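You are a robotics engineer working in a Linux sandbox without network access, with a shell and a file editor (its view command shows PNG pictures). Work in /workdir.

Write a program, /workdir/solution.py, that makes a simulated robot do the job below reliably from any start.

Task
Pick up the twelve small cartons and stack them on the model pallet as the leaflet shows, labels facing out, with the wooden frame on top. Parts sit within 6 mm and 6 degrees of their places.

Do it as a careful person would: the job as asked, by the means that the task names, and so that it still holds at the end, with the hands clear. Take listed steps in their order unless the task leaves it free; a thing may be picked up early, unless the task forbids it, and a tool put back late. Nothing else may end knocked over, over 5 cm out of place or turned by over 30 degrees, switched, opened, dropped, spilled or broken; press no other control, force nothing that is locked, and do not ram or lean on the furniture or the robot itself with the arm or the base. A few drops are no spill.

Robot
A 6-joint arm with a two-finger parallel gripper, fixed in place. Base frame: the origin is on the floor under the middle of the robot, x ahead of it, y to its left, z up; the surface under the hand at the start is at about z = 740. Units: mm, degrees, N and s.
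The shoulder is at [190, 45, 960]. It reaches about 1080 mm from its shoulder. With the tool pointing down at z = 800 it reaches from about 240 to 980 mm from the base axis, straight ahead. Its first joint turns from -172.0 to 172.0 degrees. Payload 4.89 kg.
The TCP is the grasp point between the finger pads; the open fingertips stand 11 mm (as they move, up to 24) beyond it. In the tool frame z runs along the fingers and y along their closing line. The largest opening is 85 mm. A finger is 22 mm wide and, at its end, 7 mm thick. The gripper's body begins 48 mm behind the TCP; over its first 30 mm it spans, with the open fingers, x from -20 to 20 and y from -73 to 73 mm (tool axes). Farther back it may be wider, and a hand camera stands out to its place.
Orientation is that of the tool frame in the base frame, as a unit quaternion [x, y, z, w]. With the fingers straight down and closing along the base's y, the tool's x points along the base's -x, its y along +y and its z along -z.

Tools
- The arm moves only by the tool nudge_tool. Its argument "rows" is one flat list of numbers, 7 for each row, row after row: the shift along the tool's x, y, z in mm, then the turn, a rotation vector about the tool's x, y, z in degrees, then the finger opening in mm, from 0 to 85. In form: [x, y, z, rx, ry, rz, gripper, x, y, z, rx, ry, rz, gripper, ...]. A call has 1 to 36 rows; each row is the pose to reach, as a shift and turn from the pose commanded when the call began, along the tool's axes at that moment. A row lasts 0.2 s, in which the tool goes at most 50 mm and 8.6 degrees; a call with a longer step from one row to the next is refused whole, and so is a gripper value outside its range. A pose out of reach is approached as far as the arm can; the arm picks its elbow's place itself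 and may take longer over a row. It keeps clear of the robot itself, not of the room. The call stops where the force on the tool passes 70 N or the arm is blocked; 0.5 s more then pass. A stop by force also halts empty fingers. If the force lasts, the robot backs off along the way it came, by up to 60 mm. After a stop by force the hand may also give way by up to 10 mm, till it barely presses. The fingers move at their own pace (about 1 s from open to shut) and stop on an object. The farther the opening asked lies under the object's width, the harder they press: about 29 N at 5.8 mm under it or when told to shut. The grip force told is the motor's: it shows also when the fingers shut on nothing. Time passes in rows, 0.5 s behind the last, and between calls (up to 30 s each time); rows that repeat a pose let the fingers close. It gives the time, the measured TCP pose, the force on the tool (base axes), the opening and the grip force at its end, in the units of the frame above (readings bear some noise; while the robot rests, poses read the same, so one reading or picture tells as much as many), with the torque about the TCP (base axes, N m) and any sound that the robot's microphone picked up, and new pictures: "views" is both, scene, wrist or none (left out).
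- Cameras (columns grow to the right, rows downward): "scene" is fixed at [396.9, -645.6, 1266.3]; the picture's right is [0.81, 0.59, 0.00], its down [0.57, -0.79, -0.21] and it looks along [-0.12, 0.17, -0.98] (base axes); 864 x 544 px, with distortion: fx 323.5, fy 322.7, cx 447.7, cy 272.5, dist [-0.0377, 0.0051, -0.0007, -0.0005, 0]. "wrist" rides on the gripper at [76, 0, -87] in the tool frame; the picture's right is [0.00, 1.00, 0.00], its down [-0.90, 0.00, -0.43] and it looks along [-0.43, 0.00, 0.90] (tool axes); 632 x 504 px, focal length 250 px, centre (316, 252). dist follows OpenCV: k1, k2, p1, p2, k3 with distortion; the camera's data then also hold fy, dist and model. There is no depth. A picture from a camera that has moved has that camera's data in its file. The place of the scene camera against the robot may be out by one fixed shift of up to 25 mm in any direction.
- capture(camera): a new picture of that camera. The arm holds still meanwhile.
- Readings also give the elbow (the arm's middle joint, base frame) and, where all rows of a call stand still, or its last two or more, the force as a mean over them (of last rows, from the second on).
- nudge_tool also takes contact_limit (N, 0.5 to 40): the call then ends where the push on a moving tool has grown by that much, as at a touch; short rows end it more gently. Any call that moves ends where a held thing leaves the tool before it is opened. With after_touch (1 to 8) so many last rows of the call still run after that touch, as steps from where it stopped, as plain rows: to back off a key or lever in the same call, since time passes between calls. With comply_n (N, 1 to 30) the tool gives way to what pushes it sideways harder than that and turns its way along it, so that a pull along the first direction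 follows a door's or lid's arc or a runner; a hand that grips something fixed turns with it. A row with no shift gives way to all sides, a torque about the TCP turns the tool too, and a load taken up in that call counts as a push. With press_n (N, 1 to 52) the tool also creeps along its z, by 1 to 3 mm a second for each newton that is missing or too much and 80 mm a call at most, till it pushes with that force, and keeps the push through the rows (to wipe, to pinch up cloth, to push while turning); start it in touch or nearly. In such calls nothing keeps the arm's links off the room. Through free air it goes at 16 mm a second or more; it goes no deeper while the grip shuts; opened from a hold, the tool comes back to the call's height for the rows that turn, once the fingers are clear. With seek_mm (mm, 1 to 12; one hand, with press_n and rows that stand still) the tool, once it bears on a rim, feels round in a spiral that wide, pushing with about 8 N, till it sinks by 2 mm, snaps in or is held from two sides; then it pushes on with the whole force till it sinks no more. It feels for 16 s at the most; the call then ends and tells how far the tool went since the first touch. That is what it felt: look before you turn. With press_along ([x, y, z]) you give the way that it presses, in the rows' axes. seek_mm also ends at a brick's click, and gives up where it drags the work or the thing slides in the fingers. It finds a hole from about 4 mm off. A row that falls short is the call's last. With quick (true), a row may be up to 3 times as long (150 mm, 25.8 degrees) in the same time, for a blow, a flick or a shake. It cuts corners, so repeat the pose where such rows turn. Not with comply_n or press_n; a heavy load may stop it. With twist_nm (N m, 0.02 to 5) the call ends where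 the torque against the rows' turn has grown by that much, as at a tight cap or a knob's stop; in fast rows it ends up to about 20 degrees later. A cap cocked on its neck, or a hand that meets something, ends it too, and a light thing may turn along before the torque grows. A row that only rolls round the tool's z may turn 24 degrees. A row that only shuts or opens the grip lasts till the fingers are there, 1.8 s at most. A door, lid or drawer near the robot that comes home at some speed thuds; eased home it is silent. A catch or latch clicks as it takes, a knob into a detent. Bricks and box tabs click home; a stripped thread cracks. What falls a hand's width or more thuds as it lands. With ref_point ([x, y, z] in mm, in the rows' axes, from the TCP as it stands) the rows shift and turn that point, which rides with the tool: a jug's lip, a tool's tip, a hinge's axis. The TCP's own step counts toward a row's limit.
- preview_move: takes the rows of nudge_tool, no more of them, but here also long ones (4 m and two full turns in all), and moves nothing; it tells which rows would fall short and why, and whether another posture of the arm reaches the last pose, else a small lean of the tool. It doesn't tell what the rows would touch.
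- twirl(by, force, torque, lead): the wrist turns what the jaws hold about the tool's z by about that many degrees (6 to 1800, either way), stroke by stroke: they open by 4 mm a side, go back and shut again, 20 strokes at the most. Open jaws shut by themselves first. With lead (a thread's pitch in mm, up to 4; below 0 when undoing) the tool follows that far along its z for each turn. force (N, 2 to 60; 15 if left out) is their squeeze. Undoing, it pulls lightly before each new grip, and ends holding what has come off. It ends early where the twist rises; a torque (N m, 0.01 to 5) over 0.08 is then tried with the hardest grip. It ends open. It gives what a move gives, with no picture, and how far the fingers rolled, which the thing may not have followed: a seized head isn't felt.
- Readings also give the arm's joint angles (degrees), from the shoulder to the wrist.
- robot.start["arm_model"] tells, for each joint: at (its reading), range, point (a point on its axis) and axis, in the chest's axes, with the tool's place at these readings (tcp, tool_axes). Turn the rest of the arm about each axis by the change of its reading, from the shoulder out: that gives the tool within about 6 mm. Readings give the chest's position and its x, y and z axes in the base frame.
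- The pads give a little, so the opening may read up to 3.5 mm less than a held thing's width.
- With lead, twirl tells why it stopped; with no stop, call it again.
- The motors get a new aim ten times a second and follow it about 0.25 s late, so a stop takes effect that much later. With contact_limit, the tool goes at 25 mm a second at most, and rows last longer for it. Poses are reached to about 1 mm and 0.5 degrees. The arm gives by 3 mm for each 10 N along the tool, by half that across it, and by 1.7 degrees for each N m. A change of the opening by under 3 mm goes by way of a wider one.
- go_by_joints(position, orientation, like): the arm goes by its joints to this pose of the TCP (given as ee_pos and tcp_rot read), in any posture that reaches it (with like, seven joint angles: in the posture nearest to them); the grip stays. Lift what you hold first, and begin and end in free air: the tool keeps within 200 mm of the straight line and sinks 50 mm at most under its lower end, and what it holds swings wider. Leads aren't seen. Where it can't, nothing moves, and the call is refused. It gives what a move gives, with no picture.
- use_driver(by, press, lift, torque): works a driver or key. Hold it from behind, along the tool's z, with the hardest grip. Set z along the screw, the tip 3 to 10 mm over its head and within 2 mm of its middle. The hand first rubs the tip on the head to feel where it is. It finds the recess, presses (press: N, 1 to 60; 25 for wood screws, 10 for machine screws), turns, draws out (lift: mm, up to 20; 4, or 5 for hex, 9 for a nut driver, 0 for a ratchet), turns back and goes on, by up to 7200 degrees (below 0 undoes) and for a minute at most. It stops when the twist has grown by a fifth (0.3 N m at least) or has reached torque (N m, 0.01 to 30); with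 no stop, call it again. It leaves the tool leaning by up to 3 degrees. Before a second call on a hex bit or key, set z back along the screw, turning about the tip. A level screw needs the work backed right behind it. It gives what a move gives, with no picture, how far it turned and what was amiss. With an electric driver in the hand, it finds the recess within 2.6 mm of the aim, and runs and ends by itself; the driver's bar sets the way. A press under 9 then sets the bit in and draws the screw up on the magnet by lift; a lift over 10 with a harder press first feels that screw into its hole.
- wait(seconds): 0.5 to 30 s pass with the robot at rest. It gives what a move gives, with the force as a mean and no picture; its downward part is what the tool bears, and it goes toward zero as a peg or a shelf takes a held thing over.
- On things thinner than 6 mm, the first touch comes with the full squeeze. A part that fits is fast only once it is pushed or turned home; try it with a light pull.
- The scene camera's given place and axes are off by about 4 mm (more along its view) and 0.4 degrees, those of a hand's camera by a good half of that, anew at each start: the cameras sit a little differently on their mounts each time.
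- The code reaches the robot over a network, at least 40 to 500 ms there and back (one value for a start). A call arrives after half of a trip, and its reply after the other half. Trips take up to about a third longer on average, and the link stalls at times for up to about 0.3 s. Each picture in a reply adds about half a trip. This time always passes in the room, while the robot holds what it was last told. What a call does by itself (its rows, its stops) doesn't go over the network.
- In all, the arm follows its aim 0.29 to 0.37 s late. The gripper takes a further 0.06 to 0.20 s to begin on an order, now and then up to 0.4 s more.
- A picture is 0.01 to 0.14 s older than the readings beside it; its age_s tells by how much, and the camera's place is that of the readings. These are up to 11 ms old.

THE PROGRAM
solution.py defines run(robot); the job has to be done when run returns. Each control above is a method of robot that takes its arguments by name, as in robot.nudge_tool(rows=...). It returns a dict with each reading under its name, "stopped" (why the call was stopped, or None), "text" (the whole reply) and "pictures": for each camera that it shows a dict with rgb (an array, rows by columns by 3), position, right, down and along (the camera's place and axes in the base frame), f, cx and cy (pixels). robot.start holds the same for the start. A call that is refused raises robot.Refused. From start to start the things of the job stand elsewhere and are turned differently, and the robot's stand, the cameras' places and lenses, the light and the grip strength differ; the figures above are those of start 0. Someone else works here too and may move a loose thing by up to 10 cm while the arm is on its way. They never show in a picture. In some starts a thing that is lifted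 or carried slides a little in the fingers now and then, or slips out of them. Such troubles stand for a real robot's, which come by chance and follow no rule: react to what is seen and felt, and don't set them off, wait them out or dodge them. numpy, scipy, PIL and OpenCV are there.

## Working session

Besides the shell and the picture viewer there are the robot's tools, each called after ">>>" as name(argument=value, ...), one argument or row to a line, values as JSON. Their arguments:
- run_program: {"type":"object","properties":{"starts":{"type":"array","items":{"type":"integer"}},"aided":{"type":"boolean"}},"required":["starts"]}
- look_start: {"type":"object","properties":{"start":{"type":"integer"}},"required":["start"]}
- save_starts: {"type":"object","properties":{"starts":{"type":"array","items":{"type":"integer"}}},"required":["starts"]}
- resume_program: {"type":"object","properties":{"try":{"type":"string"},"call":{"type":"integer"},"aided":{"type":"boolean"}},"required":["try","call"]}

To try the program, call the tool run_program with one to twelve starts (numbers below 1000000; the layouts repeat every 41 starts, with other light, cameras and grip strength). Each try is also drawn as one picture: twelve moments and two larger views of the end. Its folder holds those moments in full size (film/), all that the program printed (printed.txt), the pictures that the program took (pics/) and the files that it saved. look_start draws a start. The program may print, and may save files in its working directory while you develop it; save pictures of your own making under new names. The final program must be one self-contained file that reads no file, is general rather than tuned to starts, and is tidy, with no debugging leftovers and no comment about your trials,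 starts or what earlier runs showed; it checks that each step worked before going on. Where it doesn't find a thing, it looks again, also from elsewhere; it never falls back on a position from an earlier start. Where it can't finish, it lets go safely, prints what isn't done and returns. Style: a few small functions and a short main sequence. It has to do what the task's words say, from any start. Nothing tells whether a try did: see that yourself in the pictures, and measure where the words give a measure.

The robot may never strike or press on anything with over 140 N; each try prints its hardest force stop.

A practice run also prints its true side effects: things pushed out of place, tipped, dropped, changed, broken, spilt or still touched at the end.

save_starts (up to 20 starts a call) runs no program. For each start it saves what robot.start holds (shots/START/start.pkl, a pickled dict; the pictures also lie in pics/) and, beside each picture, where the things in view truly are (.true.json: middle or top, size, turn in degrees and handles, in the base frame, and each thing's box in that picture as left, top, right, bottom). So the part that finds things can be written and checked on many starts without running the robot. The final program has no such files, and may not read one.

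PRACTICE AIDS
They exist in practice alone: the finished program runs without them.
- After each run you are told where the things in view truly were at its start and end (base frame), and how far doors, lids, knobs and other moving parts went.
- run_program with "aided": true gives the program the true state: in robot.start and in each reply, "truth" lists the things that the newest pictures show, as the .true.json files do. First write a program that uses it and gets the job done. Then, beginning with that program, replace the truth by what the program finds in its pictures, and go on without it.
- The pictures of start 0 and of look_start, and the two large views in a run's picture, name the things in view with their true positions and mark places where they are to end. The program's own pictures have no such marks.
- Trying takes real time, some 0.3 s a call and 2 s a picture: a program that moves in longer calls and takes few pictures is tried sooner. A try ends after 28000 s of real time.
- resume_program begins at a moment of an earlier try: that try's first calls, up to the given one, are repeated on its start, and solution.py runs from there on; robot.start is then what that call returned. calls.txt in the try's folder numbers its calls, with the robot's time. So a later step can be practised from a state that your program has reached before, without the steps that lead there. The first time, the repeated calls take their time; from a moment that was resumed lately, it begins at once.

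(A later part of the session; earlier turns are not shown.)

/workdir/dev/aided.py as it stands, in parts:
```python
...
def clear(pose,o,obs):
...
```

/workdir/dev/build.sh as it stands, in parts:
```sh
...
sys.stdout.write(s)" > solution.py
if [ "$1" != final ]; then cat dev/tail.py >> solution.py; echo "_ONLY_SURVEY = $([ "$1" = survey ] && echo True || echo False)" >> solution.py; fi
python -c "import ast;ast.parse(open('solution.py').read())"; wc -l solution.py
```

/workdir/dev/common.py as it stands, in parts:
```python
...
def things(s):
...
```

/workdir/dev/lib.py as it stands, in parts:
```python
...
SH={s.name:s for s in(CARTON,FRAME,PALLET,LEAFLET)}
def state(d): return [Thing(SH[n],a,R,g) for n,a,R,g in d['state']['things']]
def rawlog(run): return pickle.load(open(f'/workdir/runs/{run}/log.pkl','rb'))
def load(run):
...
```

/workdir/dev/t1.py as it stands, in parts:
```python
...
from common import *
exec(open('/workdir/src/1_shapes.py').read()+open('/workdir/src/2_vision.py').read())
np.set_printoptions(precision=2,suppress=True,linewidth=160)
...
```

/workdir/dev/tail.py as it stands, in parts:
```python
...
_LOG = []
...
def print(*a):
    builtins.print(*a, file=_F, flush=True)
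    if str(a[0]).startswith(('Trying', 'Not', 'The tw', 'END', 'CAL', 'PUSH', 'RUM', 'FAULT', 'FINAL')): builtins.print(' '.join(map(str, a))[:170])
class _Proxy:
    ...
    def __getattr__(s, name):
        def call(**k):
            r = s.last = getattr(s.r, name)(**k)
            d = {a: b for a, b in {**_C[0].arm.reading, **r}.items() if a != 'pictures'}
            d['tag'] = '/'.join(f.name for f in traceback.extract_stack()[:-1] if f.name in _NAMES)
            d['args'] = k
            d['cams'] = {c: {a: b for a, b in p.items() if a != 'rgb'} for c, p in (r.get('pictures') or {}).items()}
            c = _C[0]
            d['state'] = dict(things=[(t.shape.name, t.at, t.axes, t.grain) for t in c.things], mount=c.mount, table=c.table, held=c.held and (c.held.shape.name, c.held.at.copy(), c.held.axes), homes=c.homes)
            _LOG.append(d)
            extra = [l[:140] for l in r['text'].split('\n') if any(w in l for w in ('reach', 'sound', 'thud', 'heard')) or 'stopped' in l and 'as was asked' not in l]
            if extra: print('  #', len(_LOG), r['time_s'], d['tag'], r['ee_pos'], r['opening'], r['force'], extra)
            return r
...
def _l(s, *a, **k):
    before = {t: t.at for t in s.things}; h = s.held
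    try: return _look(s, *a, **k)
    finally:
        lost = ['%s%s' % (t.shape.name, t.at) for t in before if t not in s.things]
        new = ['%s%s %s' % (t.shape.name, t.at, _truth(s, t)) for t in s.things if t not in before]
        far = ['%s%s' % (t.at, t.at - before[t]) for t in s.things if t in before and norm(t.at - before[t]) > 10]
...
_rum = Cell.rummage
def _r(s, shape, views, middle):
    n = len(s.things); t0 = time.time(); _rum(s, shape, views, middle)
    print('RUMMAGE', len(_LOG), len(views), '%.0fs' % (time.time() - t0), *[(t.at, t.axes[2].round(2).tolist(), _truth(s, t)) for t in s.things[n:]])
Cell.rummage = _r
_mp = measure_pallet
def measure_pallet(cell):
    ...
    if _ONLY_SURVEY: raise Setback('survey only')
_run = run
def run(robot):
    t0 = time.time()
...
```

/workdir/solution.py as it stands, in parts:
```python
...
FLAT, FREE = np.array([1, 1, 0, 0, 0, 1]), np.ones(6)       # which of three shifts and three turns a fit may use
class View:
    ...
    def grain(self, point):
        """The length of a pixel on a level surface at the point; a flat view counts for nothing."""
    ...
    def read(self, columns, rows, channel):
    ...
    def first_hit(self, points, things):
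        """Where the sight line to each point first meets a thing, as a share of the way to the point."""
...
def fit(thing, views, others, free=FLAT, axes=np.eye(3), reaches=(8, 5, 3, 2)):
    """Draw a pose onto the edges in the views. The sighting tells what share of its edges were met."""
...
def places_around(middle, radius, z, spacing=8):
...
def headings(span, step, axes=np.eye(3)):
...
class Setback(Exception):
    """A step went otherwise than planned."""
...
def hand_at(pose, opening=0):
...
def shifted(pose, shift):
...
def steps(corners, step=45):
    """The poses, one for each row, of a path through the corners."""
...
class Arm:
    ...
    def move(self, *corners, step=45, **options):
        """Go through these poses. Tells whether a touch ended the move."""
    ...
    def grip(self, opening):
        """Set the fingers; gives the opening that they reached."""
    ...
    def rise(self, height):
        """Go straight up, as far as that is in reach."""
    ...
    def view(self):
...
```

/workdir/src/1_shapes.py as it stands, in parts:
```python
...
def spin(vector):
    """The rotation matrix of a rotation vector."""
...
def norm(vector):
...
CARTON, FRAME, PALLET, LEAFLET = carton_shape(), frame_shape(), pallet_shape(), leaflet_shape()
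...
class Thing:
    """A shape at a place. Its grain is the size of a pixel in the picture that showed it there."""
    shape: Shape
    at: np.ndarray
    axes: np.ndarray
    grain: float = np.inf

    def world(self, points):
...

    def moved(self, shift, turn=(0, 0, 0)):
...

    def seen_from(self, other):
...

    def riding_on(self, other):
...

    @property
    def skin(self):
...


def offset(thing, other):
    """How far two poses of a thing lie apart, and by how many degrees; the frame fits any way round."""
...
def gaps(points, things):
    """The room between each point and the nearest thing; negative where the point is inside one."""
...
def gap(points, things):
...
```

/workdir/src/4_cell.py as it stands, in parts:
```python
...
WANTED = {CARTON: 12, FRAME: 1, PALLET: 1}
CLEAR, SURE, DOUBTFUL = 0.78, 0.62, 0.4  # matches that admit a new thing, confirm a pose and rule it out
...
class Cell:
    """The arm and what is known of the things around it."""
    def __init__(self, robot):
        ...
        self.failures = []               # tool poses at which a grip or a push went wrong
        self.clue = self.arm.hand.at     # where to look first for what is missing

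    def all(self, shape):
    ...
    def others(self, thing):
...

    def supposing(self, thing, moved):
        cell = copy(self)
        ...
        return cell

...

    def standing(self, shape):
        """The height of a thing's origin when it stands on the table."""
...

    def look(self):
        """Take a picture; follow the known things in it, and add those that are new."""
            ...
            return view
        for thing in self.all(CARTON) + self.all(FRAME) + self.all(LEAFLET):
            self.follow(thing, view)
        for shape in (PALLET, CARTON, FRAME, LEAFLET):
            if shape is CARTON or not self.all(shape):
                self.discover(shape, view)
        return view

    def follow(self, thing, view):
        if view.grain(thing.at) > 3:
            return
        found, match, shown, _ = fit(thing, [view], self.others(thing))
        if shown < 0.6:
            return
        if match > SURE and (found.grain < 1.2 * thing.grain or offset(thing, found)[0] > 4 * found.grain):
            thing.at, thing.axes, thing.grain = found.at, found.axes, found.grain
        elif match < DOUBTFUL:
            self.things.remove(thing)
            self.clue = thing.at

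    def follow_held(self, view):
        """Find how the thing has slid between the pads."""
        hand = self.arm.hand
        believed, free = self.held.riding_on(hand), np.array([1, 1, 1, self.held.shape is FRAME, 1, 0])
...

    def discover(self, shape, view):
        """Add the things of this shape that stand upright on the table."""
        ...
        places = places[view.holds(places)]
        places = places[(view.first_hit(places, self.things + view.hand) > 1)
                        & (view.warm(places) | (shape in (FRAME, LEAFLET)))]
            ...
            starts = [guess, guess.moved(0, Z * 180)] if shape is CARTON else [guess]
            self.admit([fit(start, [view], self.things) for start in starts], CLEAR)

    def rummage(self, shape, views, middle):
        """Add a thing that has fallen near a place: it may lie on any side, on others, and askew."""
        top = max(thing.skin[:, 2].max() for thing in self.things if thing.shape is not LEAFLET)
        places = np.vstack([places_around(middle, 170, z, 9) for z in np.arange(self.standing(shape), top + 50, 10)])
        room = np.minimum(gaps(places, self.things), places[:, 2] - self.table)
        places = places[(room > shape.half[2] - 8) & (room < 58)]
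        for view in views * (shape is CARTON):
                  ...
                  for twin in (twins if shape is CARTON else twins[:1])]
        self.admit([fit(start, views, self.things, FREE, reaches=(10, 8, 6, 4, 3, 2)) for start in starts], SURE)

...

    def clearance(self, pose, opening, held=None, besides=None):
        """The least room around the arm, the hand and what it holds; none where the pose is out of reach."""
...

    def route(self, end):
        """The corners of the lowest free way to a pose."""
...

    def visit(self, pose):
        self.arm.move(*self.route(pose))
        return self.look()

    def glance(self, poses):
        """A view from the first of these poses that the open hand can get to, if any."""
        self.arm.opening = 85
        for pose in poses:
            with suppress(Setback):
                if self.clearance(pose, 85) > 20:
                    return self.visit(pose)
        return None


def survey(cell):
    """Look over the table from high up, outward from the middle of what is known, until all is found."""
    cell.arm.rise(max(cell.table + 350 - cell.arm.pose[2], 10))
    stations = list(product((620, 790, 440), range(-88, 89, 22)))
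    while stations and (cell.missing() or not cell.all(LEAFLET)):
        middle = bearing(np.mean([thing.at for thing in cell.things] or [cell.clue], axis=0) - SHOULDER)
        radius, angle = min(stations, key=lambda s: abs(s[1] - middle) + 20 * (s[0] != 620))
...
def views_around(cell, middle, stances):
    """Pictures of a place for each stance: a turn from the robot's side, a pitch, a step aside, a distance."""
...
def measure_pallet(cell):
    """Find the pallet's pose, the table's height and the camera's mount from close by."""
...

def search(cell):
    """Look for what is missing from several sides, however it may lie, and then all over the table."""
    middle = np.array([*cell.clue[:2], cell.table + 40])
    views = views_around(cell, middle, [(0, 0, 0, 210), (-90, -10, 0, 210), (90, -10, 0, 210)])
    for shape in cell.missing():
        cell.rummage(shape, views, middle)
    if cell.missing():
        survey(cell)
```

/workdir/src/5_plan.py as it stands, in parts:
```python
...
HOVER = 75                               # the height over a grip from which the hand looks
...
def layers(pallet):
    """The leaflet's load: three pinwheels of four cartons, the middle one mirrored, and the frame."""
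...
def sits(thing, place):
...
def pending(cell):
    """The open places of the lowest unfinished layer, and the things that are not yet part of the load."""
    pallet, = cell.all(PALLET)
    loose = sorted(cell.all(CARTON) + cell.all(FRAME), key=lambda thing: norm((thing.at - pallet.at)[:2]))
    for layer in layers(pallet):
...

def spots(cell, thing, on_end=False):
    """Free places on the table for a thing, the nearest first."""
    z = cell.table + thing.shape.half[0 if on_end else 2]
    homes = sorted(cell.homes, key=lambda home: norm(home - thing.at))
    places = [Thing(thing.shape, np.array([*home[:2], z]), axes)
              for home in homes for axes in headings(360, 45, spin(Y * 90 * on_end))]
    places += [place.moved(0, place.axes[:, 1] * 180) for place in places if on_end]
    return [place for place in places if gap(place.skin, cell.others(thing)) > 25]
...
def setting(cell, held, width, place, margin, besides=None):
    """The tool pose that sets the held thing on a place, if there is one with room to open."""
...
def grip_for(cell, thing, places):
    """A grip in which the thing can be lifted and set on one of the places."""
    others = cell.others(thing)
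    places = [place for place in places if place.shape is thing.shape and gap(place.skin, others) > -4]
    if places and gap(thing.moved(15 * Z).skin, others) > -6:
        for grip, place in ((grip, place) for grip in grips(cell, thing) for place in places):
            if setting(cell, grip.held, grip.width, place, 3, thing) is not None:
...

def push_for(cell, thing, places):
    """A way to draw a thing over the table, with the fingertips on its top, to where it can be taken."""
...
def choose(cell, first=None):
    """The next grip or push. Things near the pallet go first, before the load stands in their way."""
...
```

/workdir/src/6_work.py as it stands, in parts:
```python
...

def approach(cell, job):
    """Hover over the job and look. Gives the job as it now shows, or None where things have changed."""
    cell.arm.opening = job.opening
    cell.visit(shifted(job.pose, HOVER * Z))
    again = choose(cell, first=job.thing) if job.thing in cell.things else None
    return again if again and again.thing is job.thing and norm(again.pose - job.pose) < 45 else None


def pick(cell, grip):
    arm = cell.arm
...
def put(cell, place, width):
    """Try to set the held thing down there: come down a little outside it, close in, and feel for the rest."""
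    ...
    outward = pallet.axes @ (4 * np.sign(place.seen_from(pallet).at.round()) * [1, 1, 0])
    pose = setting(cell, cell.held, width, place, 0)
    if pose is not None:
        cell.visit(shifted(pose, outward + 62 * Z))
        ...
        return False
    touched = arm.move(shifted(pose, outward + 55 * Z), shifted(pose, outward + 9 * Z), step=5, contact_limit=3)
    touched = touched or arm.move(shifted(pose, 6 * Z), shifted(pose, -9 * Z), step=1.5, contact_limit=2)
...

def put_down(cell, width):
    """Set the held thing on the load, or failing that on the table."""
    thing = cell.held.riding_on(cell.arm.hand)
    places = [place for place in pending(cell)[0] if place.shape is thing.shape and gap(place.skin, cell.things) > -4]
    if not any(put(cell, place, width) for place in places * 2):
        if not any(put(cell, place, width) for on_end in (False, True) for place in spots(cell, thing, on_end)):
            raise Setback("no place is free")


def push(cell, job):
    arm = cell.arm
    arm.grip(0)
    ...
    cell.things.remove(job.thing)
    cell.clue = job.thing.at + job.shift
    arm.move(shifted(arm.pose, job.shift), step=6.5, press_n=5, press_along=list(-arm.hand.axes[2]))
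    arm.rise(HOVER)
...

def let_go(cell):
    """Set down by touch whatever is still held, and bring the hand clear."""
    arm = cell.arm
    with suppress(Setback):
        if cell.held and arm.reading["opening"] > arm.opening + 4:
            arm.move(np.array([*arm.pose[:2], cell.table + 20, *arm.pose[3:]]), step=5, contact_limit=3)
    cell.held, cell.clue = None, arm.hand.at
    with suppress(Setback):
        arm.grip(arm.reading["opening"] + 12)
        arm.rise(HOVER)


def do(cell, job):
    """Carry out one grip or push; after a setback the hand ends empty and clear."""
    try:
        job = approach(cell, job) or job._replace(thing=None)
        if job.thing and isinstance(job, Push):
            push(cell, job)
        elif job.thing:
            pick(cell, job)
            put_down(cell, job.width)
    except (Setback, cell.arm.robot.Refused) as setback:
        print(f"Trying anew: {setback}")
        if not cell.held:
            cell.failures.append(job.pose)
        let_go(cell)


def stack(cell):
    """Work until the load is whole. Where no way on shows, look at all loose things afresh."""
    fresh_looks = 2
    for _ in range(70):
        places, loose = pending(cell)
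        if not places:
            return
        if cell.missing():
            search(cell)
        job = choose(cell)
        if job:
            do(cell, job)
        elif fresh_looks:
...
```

```bash
cd /workdir && cp -r src dev/src_v1 && python - <<'E'
def sub(p,a,b,new):
    s=open(p).read();i=s.index(a);j=s.index(b,i) if b else len(s);open(p,'w').write(s[:i]+new+s[j:])
def rep(p,a,new):
    s=open(p).read();assert s.count(a)==1,(a,s.count(a));open(p,'w').write(s.replace(a,new))
p='src/1_shapes.py'
rep(p,'''    """A shape at a place. Its grain is the size of a pixel in the picture that showed it there."""
    shape: Shape
    at: np.ndarray
    axes: np.ndarray
    grain: float = np.inf
''','''    """A shape at a place."""
    shape: Shape
    at: np.ndarray
    axes: np.ndarray
    grain: float = np.inf                # the size of a pixel in the picture that showed it there
    doubted: bool = False                # whether a later picture failed to show it there
''')
p='src/4_cell.py'
rep(p,'''        self.clue = self.arm.hand.at     # where to look first for what is missing
''','''        self.clues = []                  # where to look first for what is missing
''')
sub(p,'    def supposing','    def standing','''    def around(self, thing):
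        """The other things, less the doubted ones whose place this one takes."""
        return [other for other in self.others(thing) if not other.doubted or gap(thing.skin, [other]) > -10]

    def certain(self):
        return [thing for thing in self.things if not thing.doubted]

    def supposing(self, thing, moved):
        cell = copy(self)
        cell.things = self.others(thing) + [moved]
        return cell

    def missing(self):
        shapes = [thing.shape for thing in (*self.certain(), self.held) if thing]
        return [shape for shape, count in WANTED.items() if shapes.count(shape) < count]

    def buried(self, thing):
        return gap(thing.moved(15 * Z).skin, self.others(thing)) < -6

    def top(self):
        """The height of the highest thing that has to do with the load."""
        return max([self.table] + [thing.skin[:, 2].max() for thing in self.things if thing.shape is not LEAFLET])

''')
sub(p,'        for thing in self.all(CARTON) + self.all(FRAME) + self.all(LEAFLET):','    def follow_held','''        for thing in self.all(CARTON) + self.all(FRAME) + self.all(LEAFLET):
            self.follow(thing, view)
        for shape in (PALLET, CARTON, FRAME, LEAFLET):
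            if shape is CARTON or shape in self.missing() or not self.all(shape):
                self.discover(shape, view)
        return view

    def follow(self, thing, view):
        """Correct a thing's pose, or come to doubt it. What carries another thing is taken to be there."""
        if self.buried(thing):
            thing.doubted = False
        elif view.grain(thing.at) < 3:
            found, match, shown, _ = fit(thing, [view], self.others(thing))
            if shown > 0.6 and match > SURE:
                thing.doubted = False
                if found.grain < 0.85 * thing.grain or max(offset(thing, found)) > 3 * found.grain:
                    thing.at, thing.axes, thing.grain = found.at, found.axes, found.grain
            elif shown > 0.6 and match < DOUBTFUL and thing.shape is not LEAFLET and not thing.doubted:
                thing.doubted = True
                self.clues.append(thing.at)

''')
rep(p,'view.first_hit(places, self.things + view.hand) > 1','view.first_hit(places, self.certain() + view.hand) > 1')
rep(p,'self.admit([fit(start, [view], self.things) for start in starts], CLEAR)','self.admit([fit(start, [view], self.around(start)) for start in starts], CLEAR)')
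sub(p,'        top = max(thing.skin[:, 2].max() for thing in self.things if thing.shape is not LEAFLET)\n        places','        places = places[(room','''        heights = np.arange(self.standing(shape), self.top() + 50, 10)
        places = np.vstack([places_around(middle, 170, z, 9) for z in heights])
        room = np.minimum(gaps(places, self.certain()), places[:, 2] - self.table)
''')
sub(p,'        self.admit([fit(start, views, self.things, FREE','    def clearance','''        reaches = (10, 8, 6, 4, 3, 2)
        return self.admit([fit(start, views, self.around(start), FREE, reaches=reaches) for start in starts], SURE)

    def admit(self, sightings, least):
        """Add the best of these sightings that is clear enough and stands in no other thing's place."""
        for thing, match, shown, _ in sorted(sightings, key=lambda sighting: -sighting.support):
            wanted = thing.shape is CARTON or all(other.doubted for other in self.all(thing.shape))
            if wanted and match > least and shown > 0.6 and gap(thing.skin, self.certain()) > -10:
                self.things = self.around(thing) + [thing]
                return True
        return False

''')
sub(p,'    def visit','def survey','''    def visit(self, pose):
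        """Go to a pose and look; while a thing's place is unknown, feel the way there."""
        guard = {"contact_limit": 8} if self.missing() else {}
        if self.arm.move(*self.route(pose), **guard):
            raise Setback("the hand met something on its way")
        self.look()

    def glance(self, poses):
        """A view from the first of these high poses that the open hand can get to, if any."""
        self.arm.opening = 85
        for pose in poses:
            with suppress(Setback):
                if self.clearance(pose, 85) > 20:
                    self.arm.move(*self.route(pose))
                    return self.look()
        return None


''')
rep(p,'or [cell.clue]','or [cell.arm.hand.at]')
rep(p,'''    pallet, = cell.all(PALLET)
    views = views''','''    if PALLET in cell.missing():
        raise Setback("the pallet is nowhere to be seen")
    pallet, = cell.all(PALLET)
    views = views''')
sub(p,'def search',None,'''def search(cell):
    """Look for what is missing from several sides around each clue, however it may lie, then all over the table."""
    clues = cell.clues[::-1] + [cell.all(PALLET)[0].at]
    while clues and cell.missing():
        middle = np.array([*clues[0][:2], max(cell.table + 40, cell.top() - 80)])
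        clues = [clue for clue in clues if norm((clue - middle)[:2]) > 110]
        views = views_around(cell, middle, [(0, 0, 0, 210), (-90, -10, 0, 210), (90, -10, 0, 210)])
        while views and any(cell.rummage(shape, views, middle) for shape in cell.missing()):
            cell.look()
    if cell.missing():
        survey(cell)
''')
p='src/5_plan.py'
rep(p,'''    homes = sorted(cell.homes, key=lambda home: norm(home - thing.at))
    places = [Thing(thing.shape, np.array([*home[:2], z]), axes)
              for home in homes for axes in headings(360, 45, spin(Y * 90 * on_end))]
''','''    homes = sorted(cell.homes, key=lambda home: norm(home - thing.at))
    places = [Thing(thing.shape, np.array([*home[:2], z]), axes)
              for axes in headings(360, 45, spin(Y * 90 * on_end)) for home in homes]
''')
rep(p,'''    others = cell.others(thing)
    places = [place for place in places if place.shape is thing.shape and gap(place.skin, others) > -4]
    if places and gap(thing.moved(15 * Z).skin, others) > -6:
''','''    places = vacant(cell, thing, places)
    if places and not cell.buried(thing):
''')
rep(p,'''def spots(''','''def vacant(cell, thing, places):
    return [place for place in places if place.shape is thing.shape and gap(place.skin, cell.others(thing)) > -4]


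def spots(''')
p='src/6_work.py'
sub(p,'def approach','def pick','''def approach(cell, job):
    """Hover over the job and look. Gives the job as it now shows, or None where things have changed."""
    cell.arm.opening = job.opening
    cell.visit(shifted(job.pose, HOVER * Z))
    again = choose(cell, first=job.thing) if job.thing in cell.certain() else None
    return again if again and again.thing is job.thing and norm(again.pose - job.pose) < 45 else None


''')
sub(p,'''    pose = setting(cell, cell.held, width, place, 0)
''','''    touched = arm.move(shifted(pose, outward + 55''','''    cell.visit(shifted(setting(cell, cell.held, width, place, 0), outward + 62 * Z))
    pose = setting(cell, cell.held, width, place, -3)
    if pose is None:
        return False
''')
sub(p,'def put_down','def push','''def put_down(cell, width):
    """Set the held thing on the load, or failing that on the table."""
    thing = cell.held.riding_on(cell.arm.hand)
    for places in (vacant(cell, thing, pending(cell)[0]) * 3, spots(cell, thing), spots(cell, thing, on_end=True)):
        places = (place for place in places if setting(cell, cell.held, width, place, 0) is not None)
        if any(put(cell, place, width) for place in islice(places, 3)):
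            return
    raise Setback("no place is free")


''')
rep(p,'    cell.clue = job.thing.at + job.shift\n','    cell.clues.append(job.thing.at + job.shift)\n')
sub(p,'def let_go',None,'''def let_go(cell):
    """Set down by touch whatever is still held, and bring the hand clear."""
    arm = cell.arm
    with suppress(Setback):
        if cell.held and arm.grip(arm.opening) > arm.opening + 4:
            arm.move(np.array([*arm.pose[:2], cell.table + 20, *arm.pose[3:]]), step=5, contact_limit=3)
    cell.held = None
    with suppress(Setback):
        arm.grip(arm.reading["opening"] + 12)
        arm.rise(HOVER)


def do(cell, plan):
    """Carry out one grip or push; after a setback the hand ends empty and clear."""
    try:
        job = approach(cell, plan)
        if isinstance(job, Grip):
            pick(cell, job)
            put_down(cell, job.width)
        elif job:
            push(cell, job)
    except (Setback, cell.arm.robot.Refused) as setback:
        print(f"Trying anew: {setback}")
        if not cell.held:
            cell.failures.append(plan.pose)
        let_go(cell)
        cell.clues += list(np.linspace(plan.thing.at, cell.arm.hand.at, 4))


def take_stock(cell):
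    """Follow up the clues. A doubted part of the load counts as there unless it has turned up elsewhere."""
    if cell.clues and cell.missing():
        search(cell)
    missing, loose = cell.missing(), pending(cell)[1]
    cell.things = [replace(thing, doubted=False) for thing in cell.things
                   if not thing.doubted or (thing.shape in missing and thing not in loose)]
    cell.clues = []


def stack(cell):
    """Work until the load is whole. Where no way on shows, look for all loose things afresh."""
    fresh_looks = 2
    for _ in range(60):
        take_stock(cell)
        places, loose = pending(cell)
        if not places:
            return
        job = choose(cell)
        if job:
            do(cell, job)
        elif fresh_looks:
            fresh_looks -= 1
            cell.things = [thing for thing in cell.things if thing not in loose]
            cell.clues, cell.failures = cell.homes + [thing.at for thing in loose], []
        else:
            raise Setback("nothing that is left can be found and taken")
    raise Setback("too many tries")


def undone(cell):
    """What of the load is not in its place, in words."""
    places = [place for pallet in cell.all(PALLET) for layer in layers(pallet) for place in layer]
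    done = [place.shape for place in places if any(sits(thing, place) for thing in cell.things)]
    return f"{WANTED[CARTON] - done.count(CARTON)} cartons" + ("" if FRAME in done else " and the frame")


def run(robot):
    cell = Cell(robot)
    try:
        survey(cell)
        measure_pallet(cell)
        stack(cell)
        cell.arm.rise(100)
        print("The twelve cartons and the frame are stacked.")
    except (Setback, robot.Refused) as setback:
        let_go(cell)
        print(f"Not stacked: {undone(cell)}, because {setback}.")
''')

p='dev/tail.py'
rep(p,"things=[(t.shape.name, t.at, t.axes, t.grain) for t in c.things]","things=[(t.shape.name, t.at, t.axes, t.grain, t.doubted) for t in c.things]")
rep(p,"before = {t: t.at for t in s.things}; h = s.held","before = {t: t.at for t in s.things}; h = s.held; dbt = [t for t in s.things if t.doubted]")
rep(p,"for t in before if t not in s.things]","for t in before if t not in s.things] + ['%s%s' % ('?' if t.doubted else 'back', t.at) for t in s.things if t.doubted != (t in dbt)]")
rep(p,"n = len(s.things); t0 = time.time(); _rum(s, shape, views, middle)","t0 = time.time(); ok = _rum(s, shape, views, middle); n = len(s.things) - ok")
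rep(p,"for t in s.things[n:]])\n","for t in s.things[n:]])\n    return ok\n")
rep(p,"            _LOG.append(d)\n","            _LOG.append(d)\n            if d['time_s'] > _CAP: raise RuntimeError('time cap')\n")
rep(p,"_run = run\n",'''_visit = Cell.visit
_FLT = dict(n=0, last=-9)
def _v(s, pose):
    """development only: let the held thing go over the load, to practise the recovery"""
    if s.held and _FAULTS:
        rng = _FLT.setdefault('rng', np.random.default_rng(int(abs(s.mount[0]) * 1e4) + _SEED))
        count = 12 - sum(t.shape is CARTON for t in pending(s)[1]) - (s.held.shape is CARTON)
        _FLT.setdefault('at', set(rng.choice(np.arange(1, 13), _FAULTS, replace=False)))
        p = s.all(PALLET)[0].at
        if count in _FLT['at'] and norm((pose[:3] - p)[:2]) < 110:
            _FLT['at'].remove(count)
            path = steps([s.arm.pose, *s.route(pose), pose], 20); r = rng.uniform(50, 140)
            k = next((i for i, q in enumerate(path) if norm((q[:3] - p)[:2]) < r), len(path) - 1)
            k = max(k - 2, 0)
            if k > 3: s.arm.move(*path[:k - 3])
            hand = s.arm.hand; part = (path + [pose] * 8)[max(k - 3, 0):k + 6]; w = s.arm.opening
            rows = [[*q.at, *Rotation.from_matrix(q.axes).as_rotvec(degrees=True), w + 24 * (i >= min(k, 3))] for i, q in enumerate(hand_at(q).seen_from(hand) for q in part)]
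            s.arm.reading = s.arm.robot.nudge_tool(rows=[float(x) for r_ in rows for x in r_])
            s.arm.grip(w); print('FAULT', len(_LOG), count, 'r %.0f' % r)
            raise Setback('fault')
    _visit(s, pose)
Cell.visit = _v
_run = run
''')
rep(p,"'Trying', ","'Trying anew: the', 'Trying anew: no', ")
rep('dev/lib.py',"[Thing(SH[n],a,R,g) for n,a,R,g in d['state']['things']]","[Thing(SH[n],*a) for n,*a in d['state']['things']]")
rep('dev/build.sh','''>> solution.py; fi''','''>> solution.py; echo "_FAULTS, _SEED, _CAP = ${F:-0}, ${S:-0}, ${CAP:-1500}" >> solution.py; fi''')
E
F=3 dev/build.sh; python dev/t3.py 1 | head -4; python -m pyflakes solution.py 2>&1 | head
```

```text
1149 solution.py
1 3.1s p4/0:0.92 c2/0:0.99 c3/1:0.91 c3/1:0.95 c3/1:0.97 c3/0:0.96 c3/0:0.88 c4/1:0.85 c3/1:0.84
5 2.5s p3/0:0.99 c3/0:0.98 c3/0:0.89 c4/0:0.88 f4/0:1.00
9 3.3s c2/1:0.93 c2/0:0.97 c2/1:1.00 c2/0:1.00 c4/1:0.96 c4/0:0.99 c3/0:1.00 c4/1:1.00 MISS c g2.5 m0.76 s1.00 MISS p g2.9 m0.92 s0.63
13 4.0s p4/0:0.86 c3/1:0.95 c2/0:0.90 c2/0:0.95 c3/0:0.91 c6/0:0.95 c3/1:0.91 f1/1:1.00
python3.13: No module named pyflakes
```

```bash
cd /workdir && cat > dev/ed.py <<'E'
def sub(p,a,b,new):
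    s=open(p).read();i=s.index(a);j=s.index(b,i) if b else len(s);open(p,'w').write(s[:i]+new+s[j:])
def rep(p,a,new):
    s=open(p).read();assert s.count(a)==1,(a,s.count(a));open(p,'w').write(s.replace(a,new))
E
PYTHONPATH=dev python - <<'E'
from ed import *
p='src/4_cell.py'
rep(p,'''        return [thing for thing in self.things if not thing.doubted]
''','''        """The things that are not in doubt; what carries another is taken to be there."""
        return [thing for thing in self.things if not thing.doubted or self.buried(thing)]
''')
sub(p,'    def follow(self','    def follow_held','''    def follow(self, thing, view):
        """Correct the pose of a thing that lies open to the view, or come to doubt it."""
        if view.grain(thing.at) > 3 or self.buried(thing):
            return
        found, match, shown, _ = fit(thing, [view], self.others(thing))
        if shown > 0.6 and match > SURE:
            thing.doubted = False
            if found.grain < 0.85 * thing.grain or max(offset(thing, found)) > 3 * found.grain:
                thing.at, thing.axes, thing.grain = found.at, found.axes, found.grain
        elif shown > 0.6 and match < DOUBTFUL and thing.shape is not LEAFLET:
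            thing.doubted = True
            self.clues.append(thing.at)

''')
rep(p,'''        while views and any(cell.rummage(shape, views, middle) for shape in cell.missing()):
            cell.look()
''','''        while views and any(cell.rummage(shape, views, middle) for shape in cell.missing()):
            continue
''')
p='src/6_work.py'
rep(p,'''        elif job:
            push(cell, job)
''','''        elif job:
            push(cell, job)
        else:
            cell.failures.append(plan.pose)
''')
rep(p,'''    missing, loose = cell.missing(), pending(cell)[1]
    cell.things = [replace(thing, doubted=False) for thing in cell.things
                   if not thing.doubted or (thing.shape in missing and thing not in loose)]
''','''    certain, missing, loose = cell.certain(), cell.missing(), pending(cell)[1]
    cell.things = [replace(thing, doubted=False) for thing in cell.things
                   if thing in certain or (thing.shape in missing and thing not in loose)]
''')
E
F=3 dev/build.sh
```

```text
1151 solution.py
```

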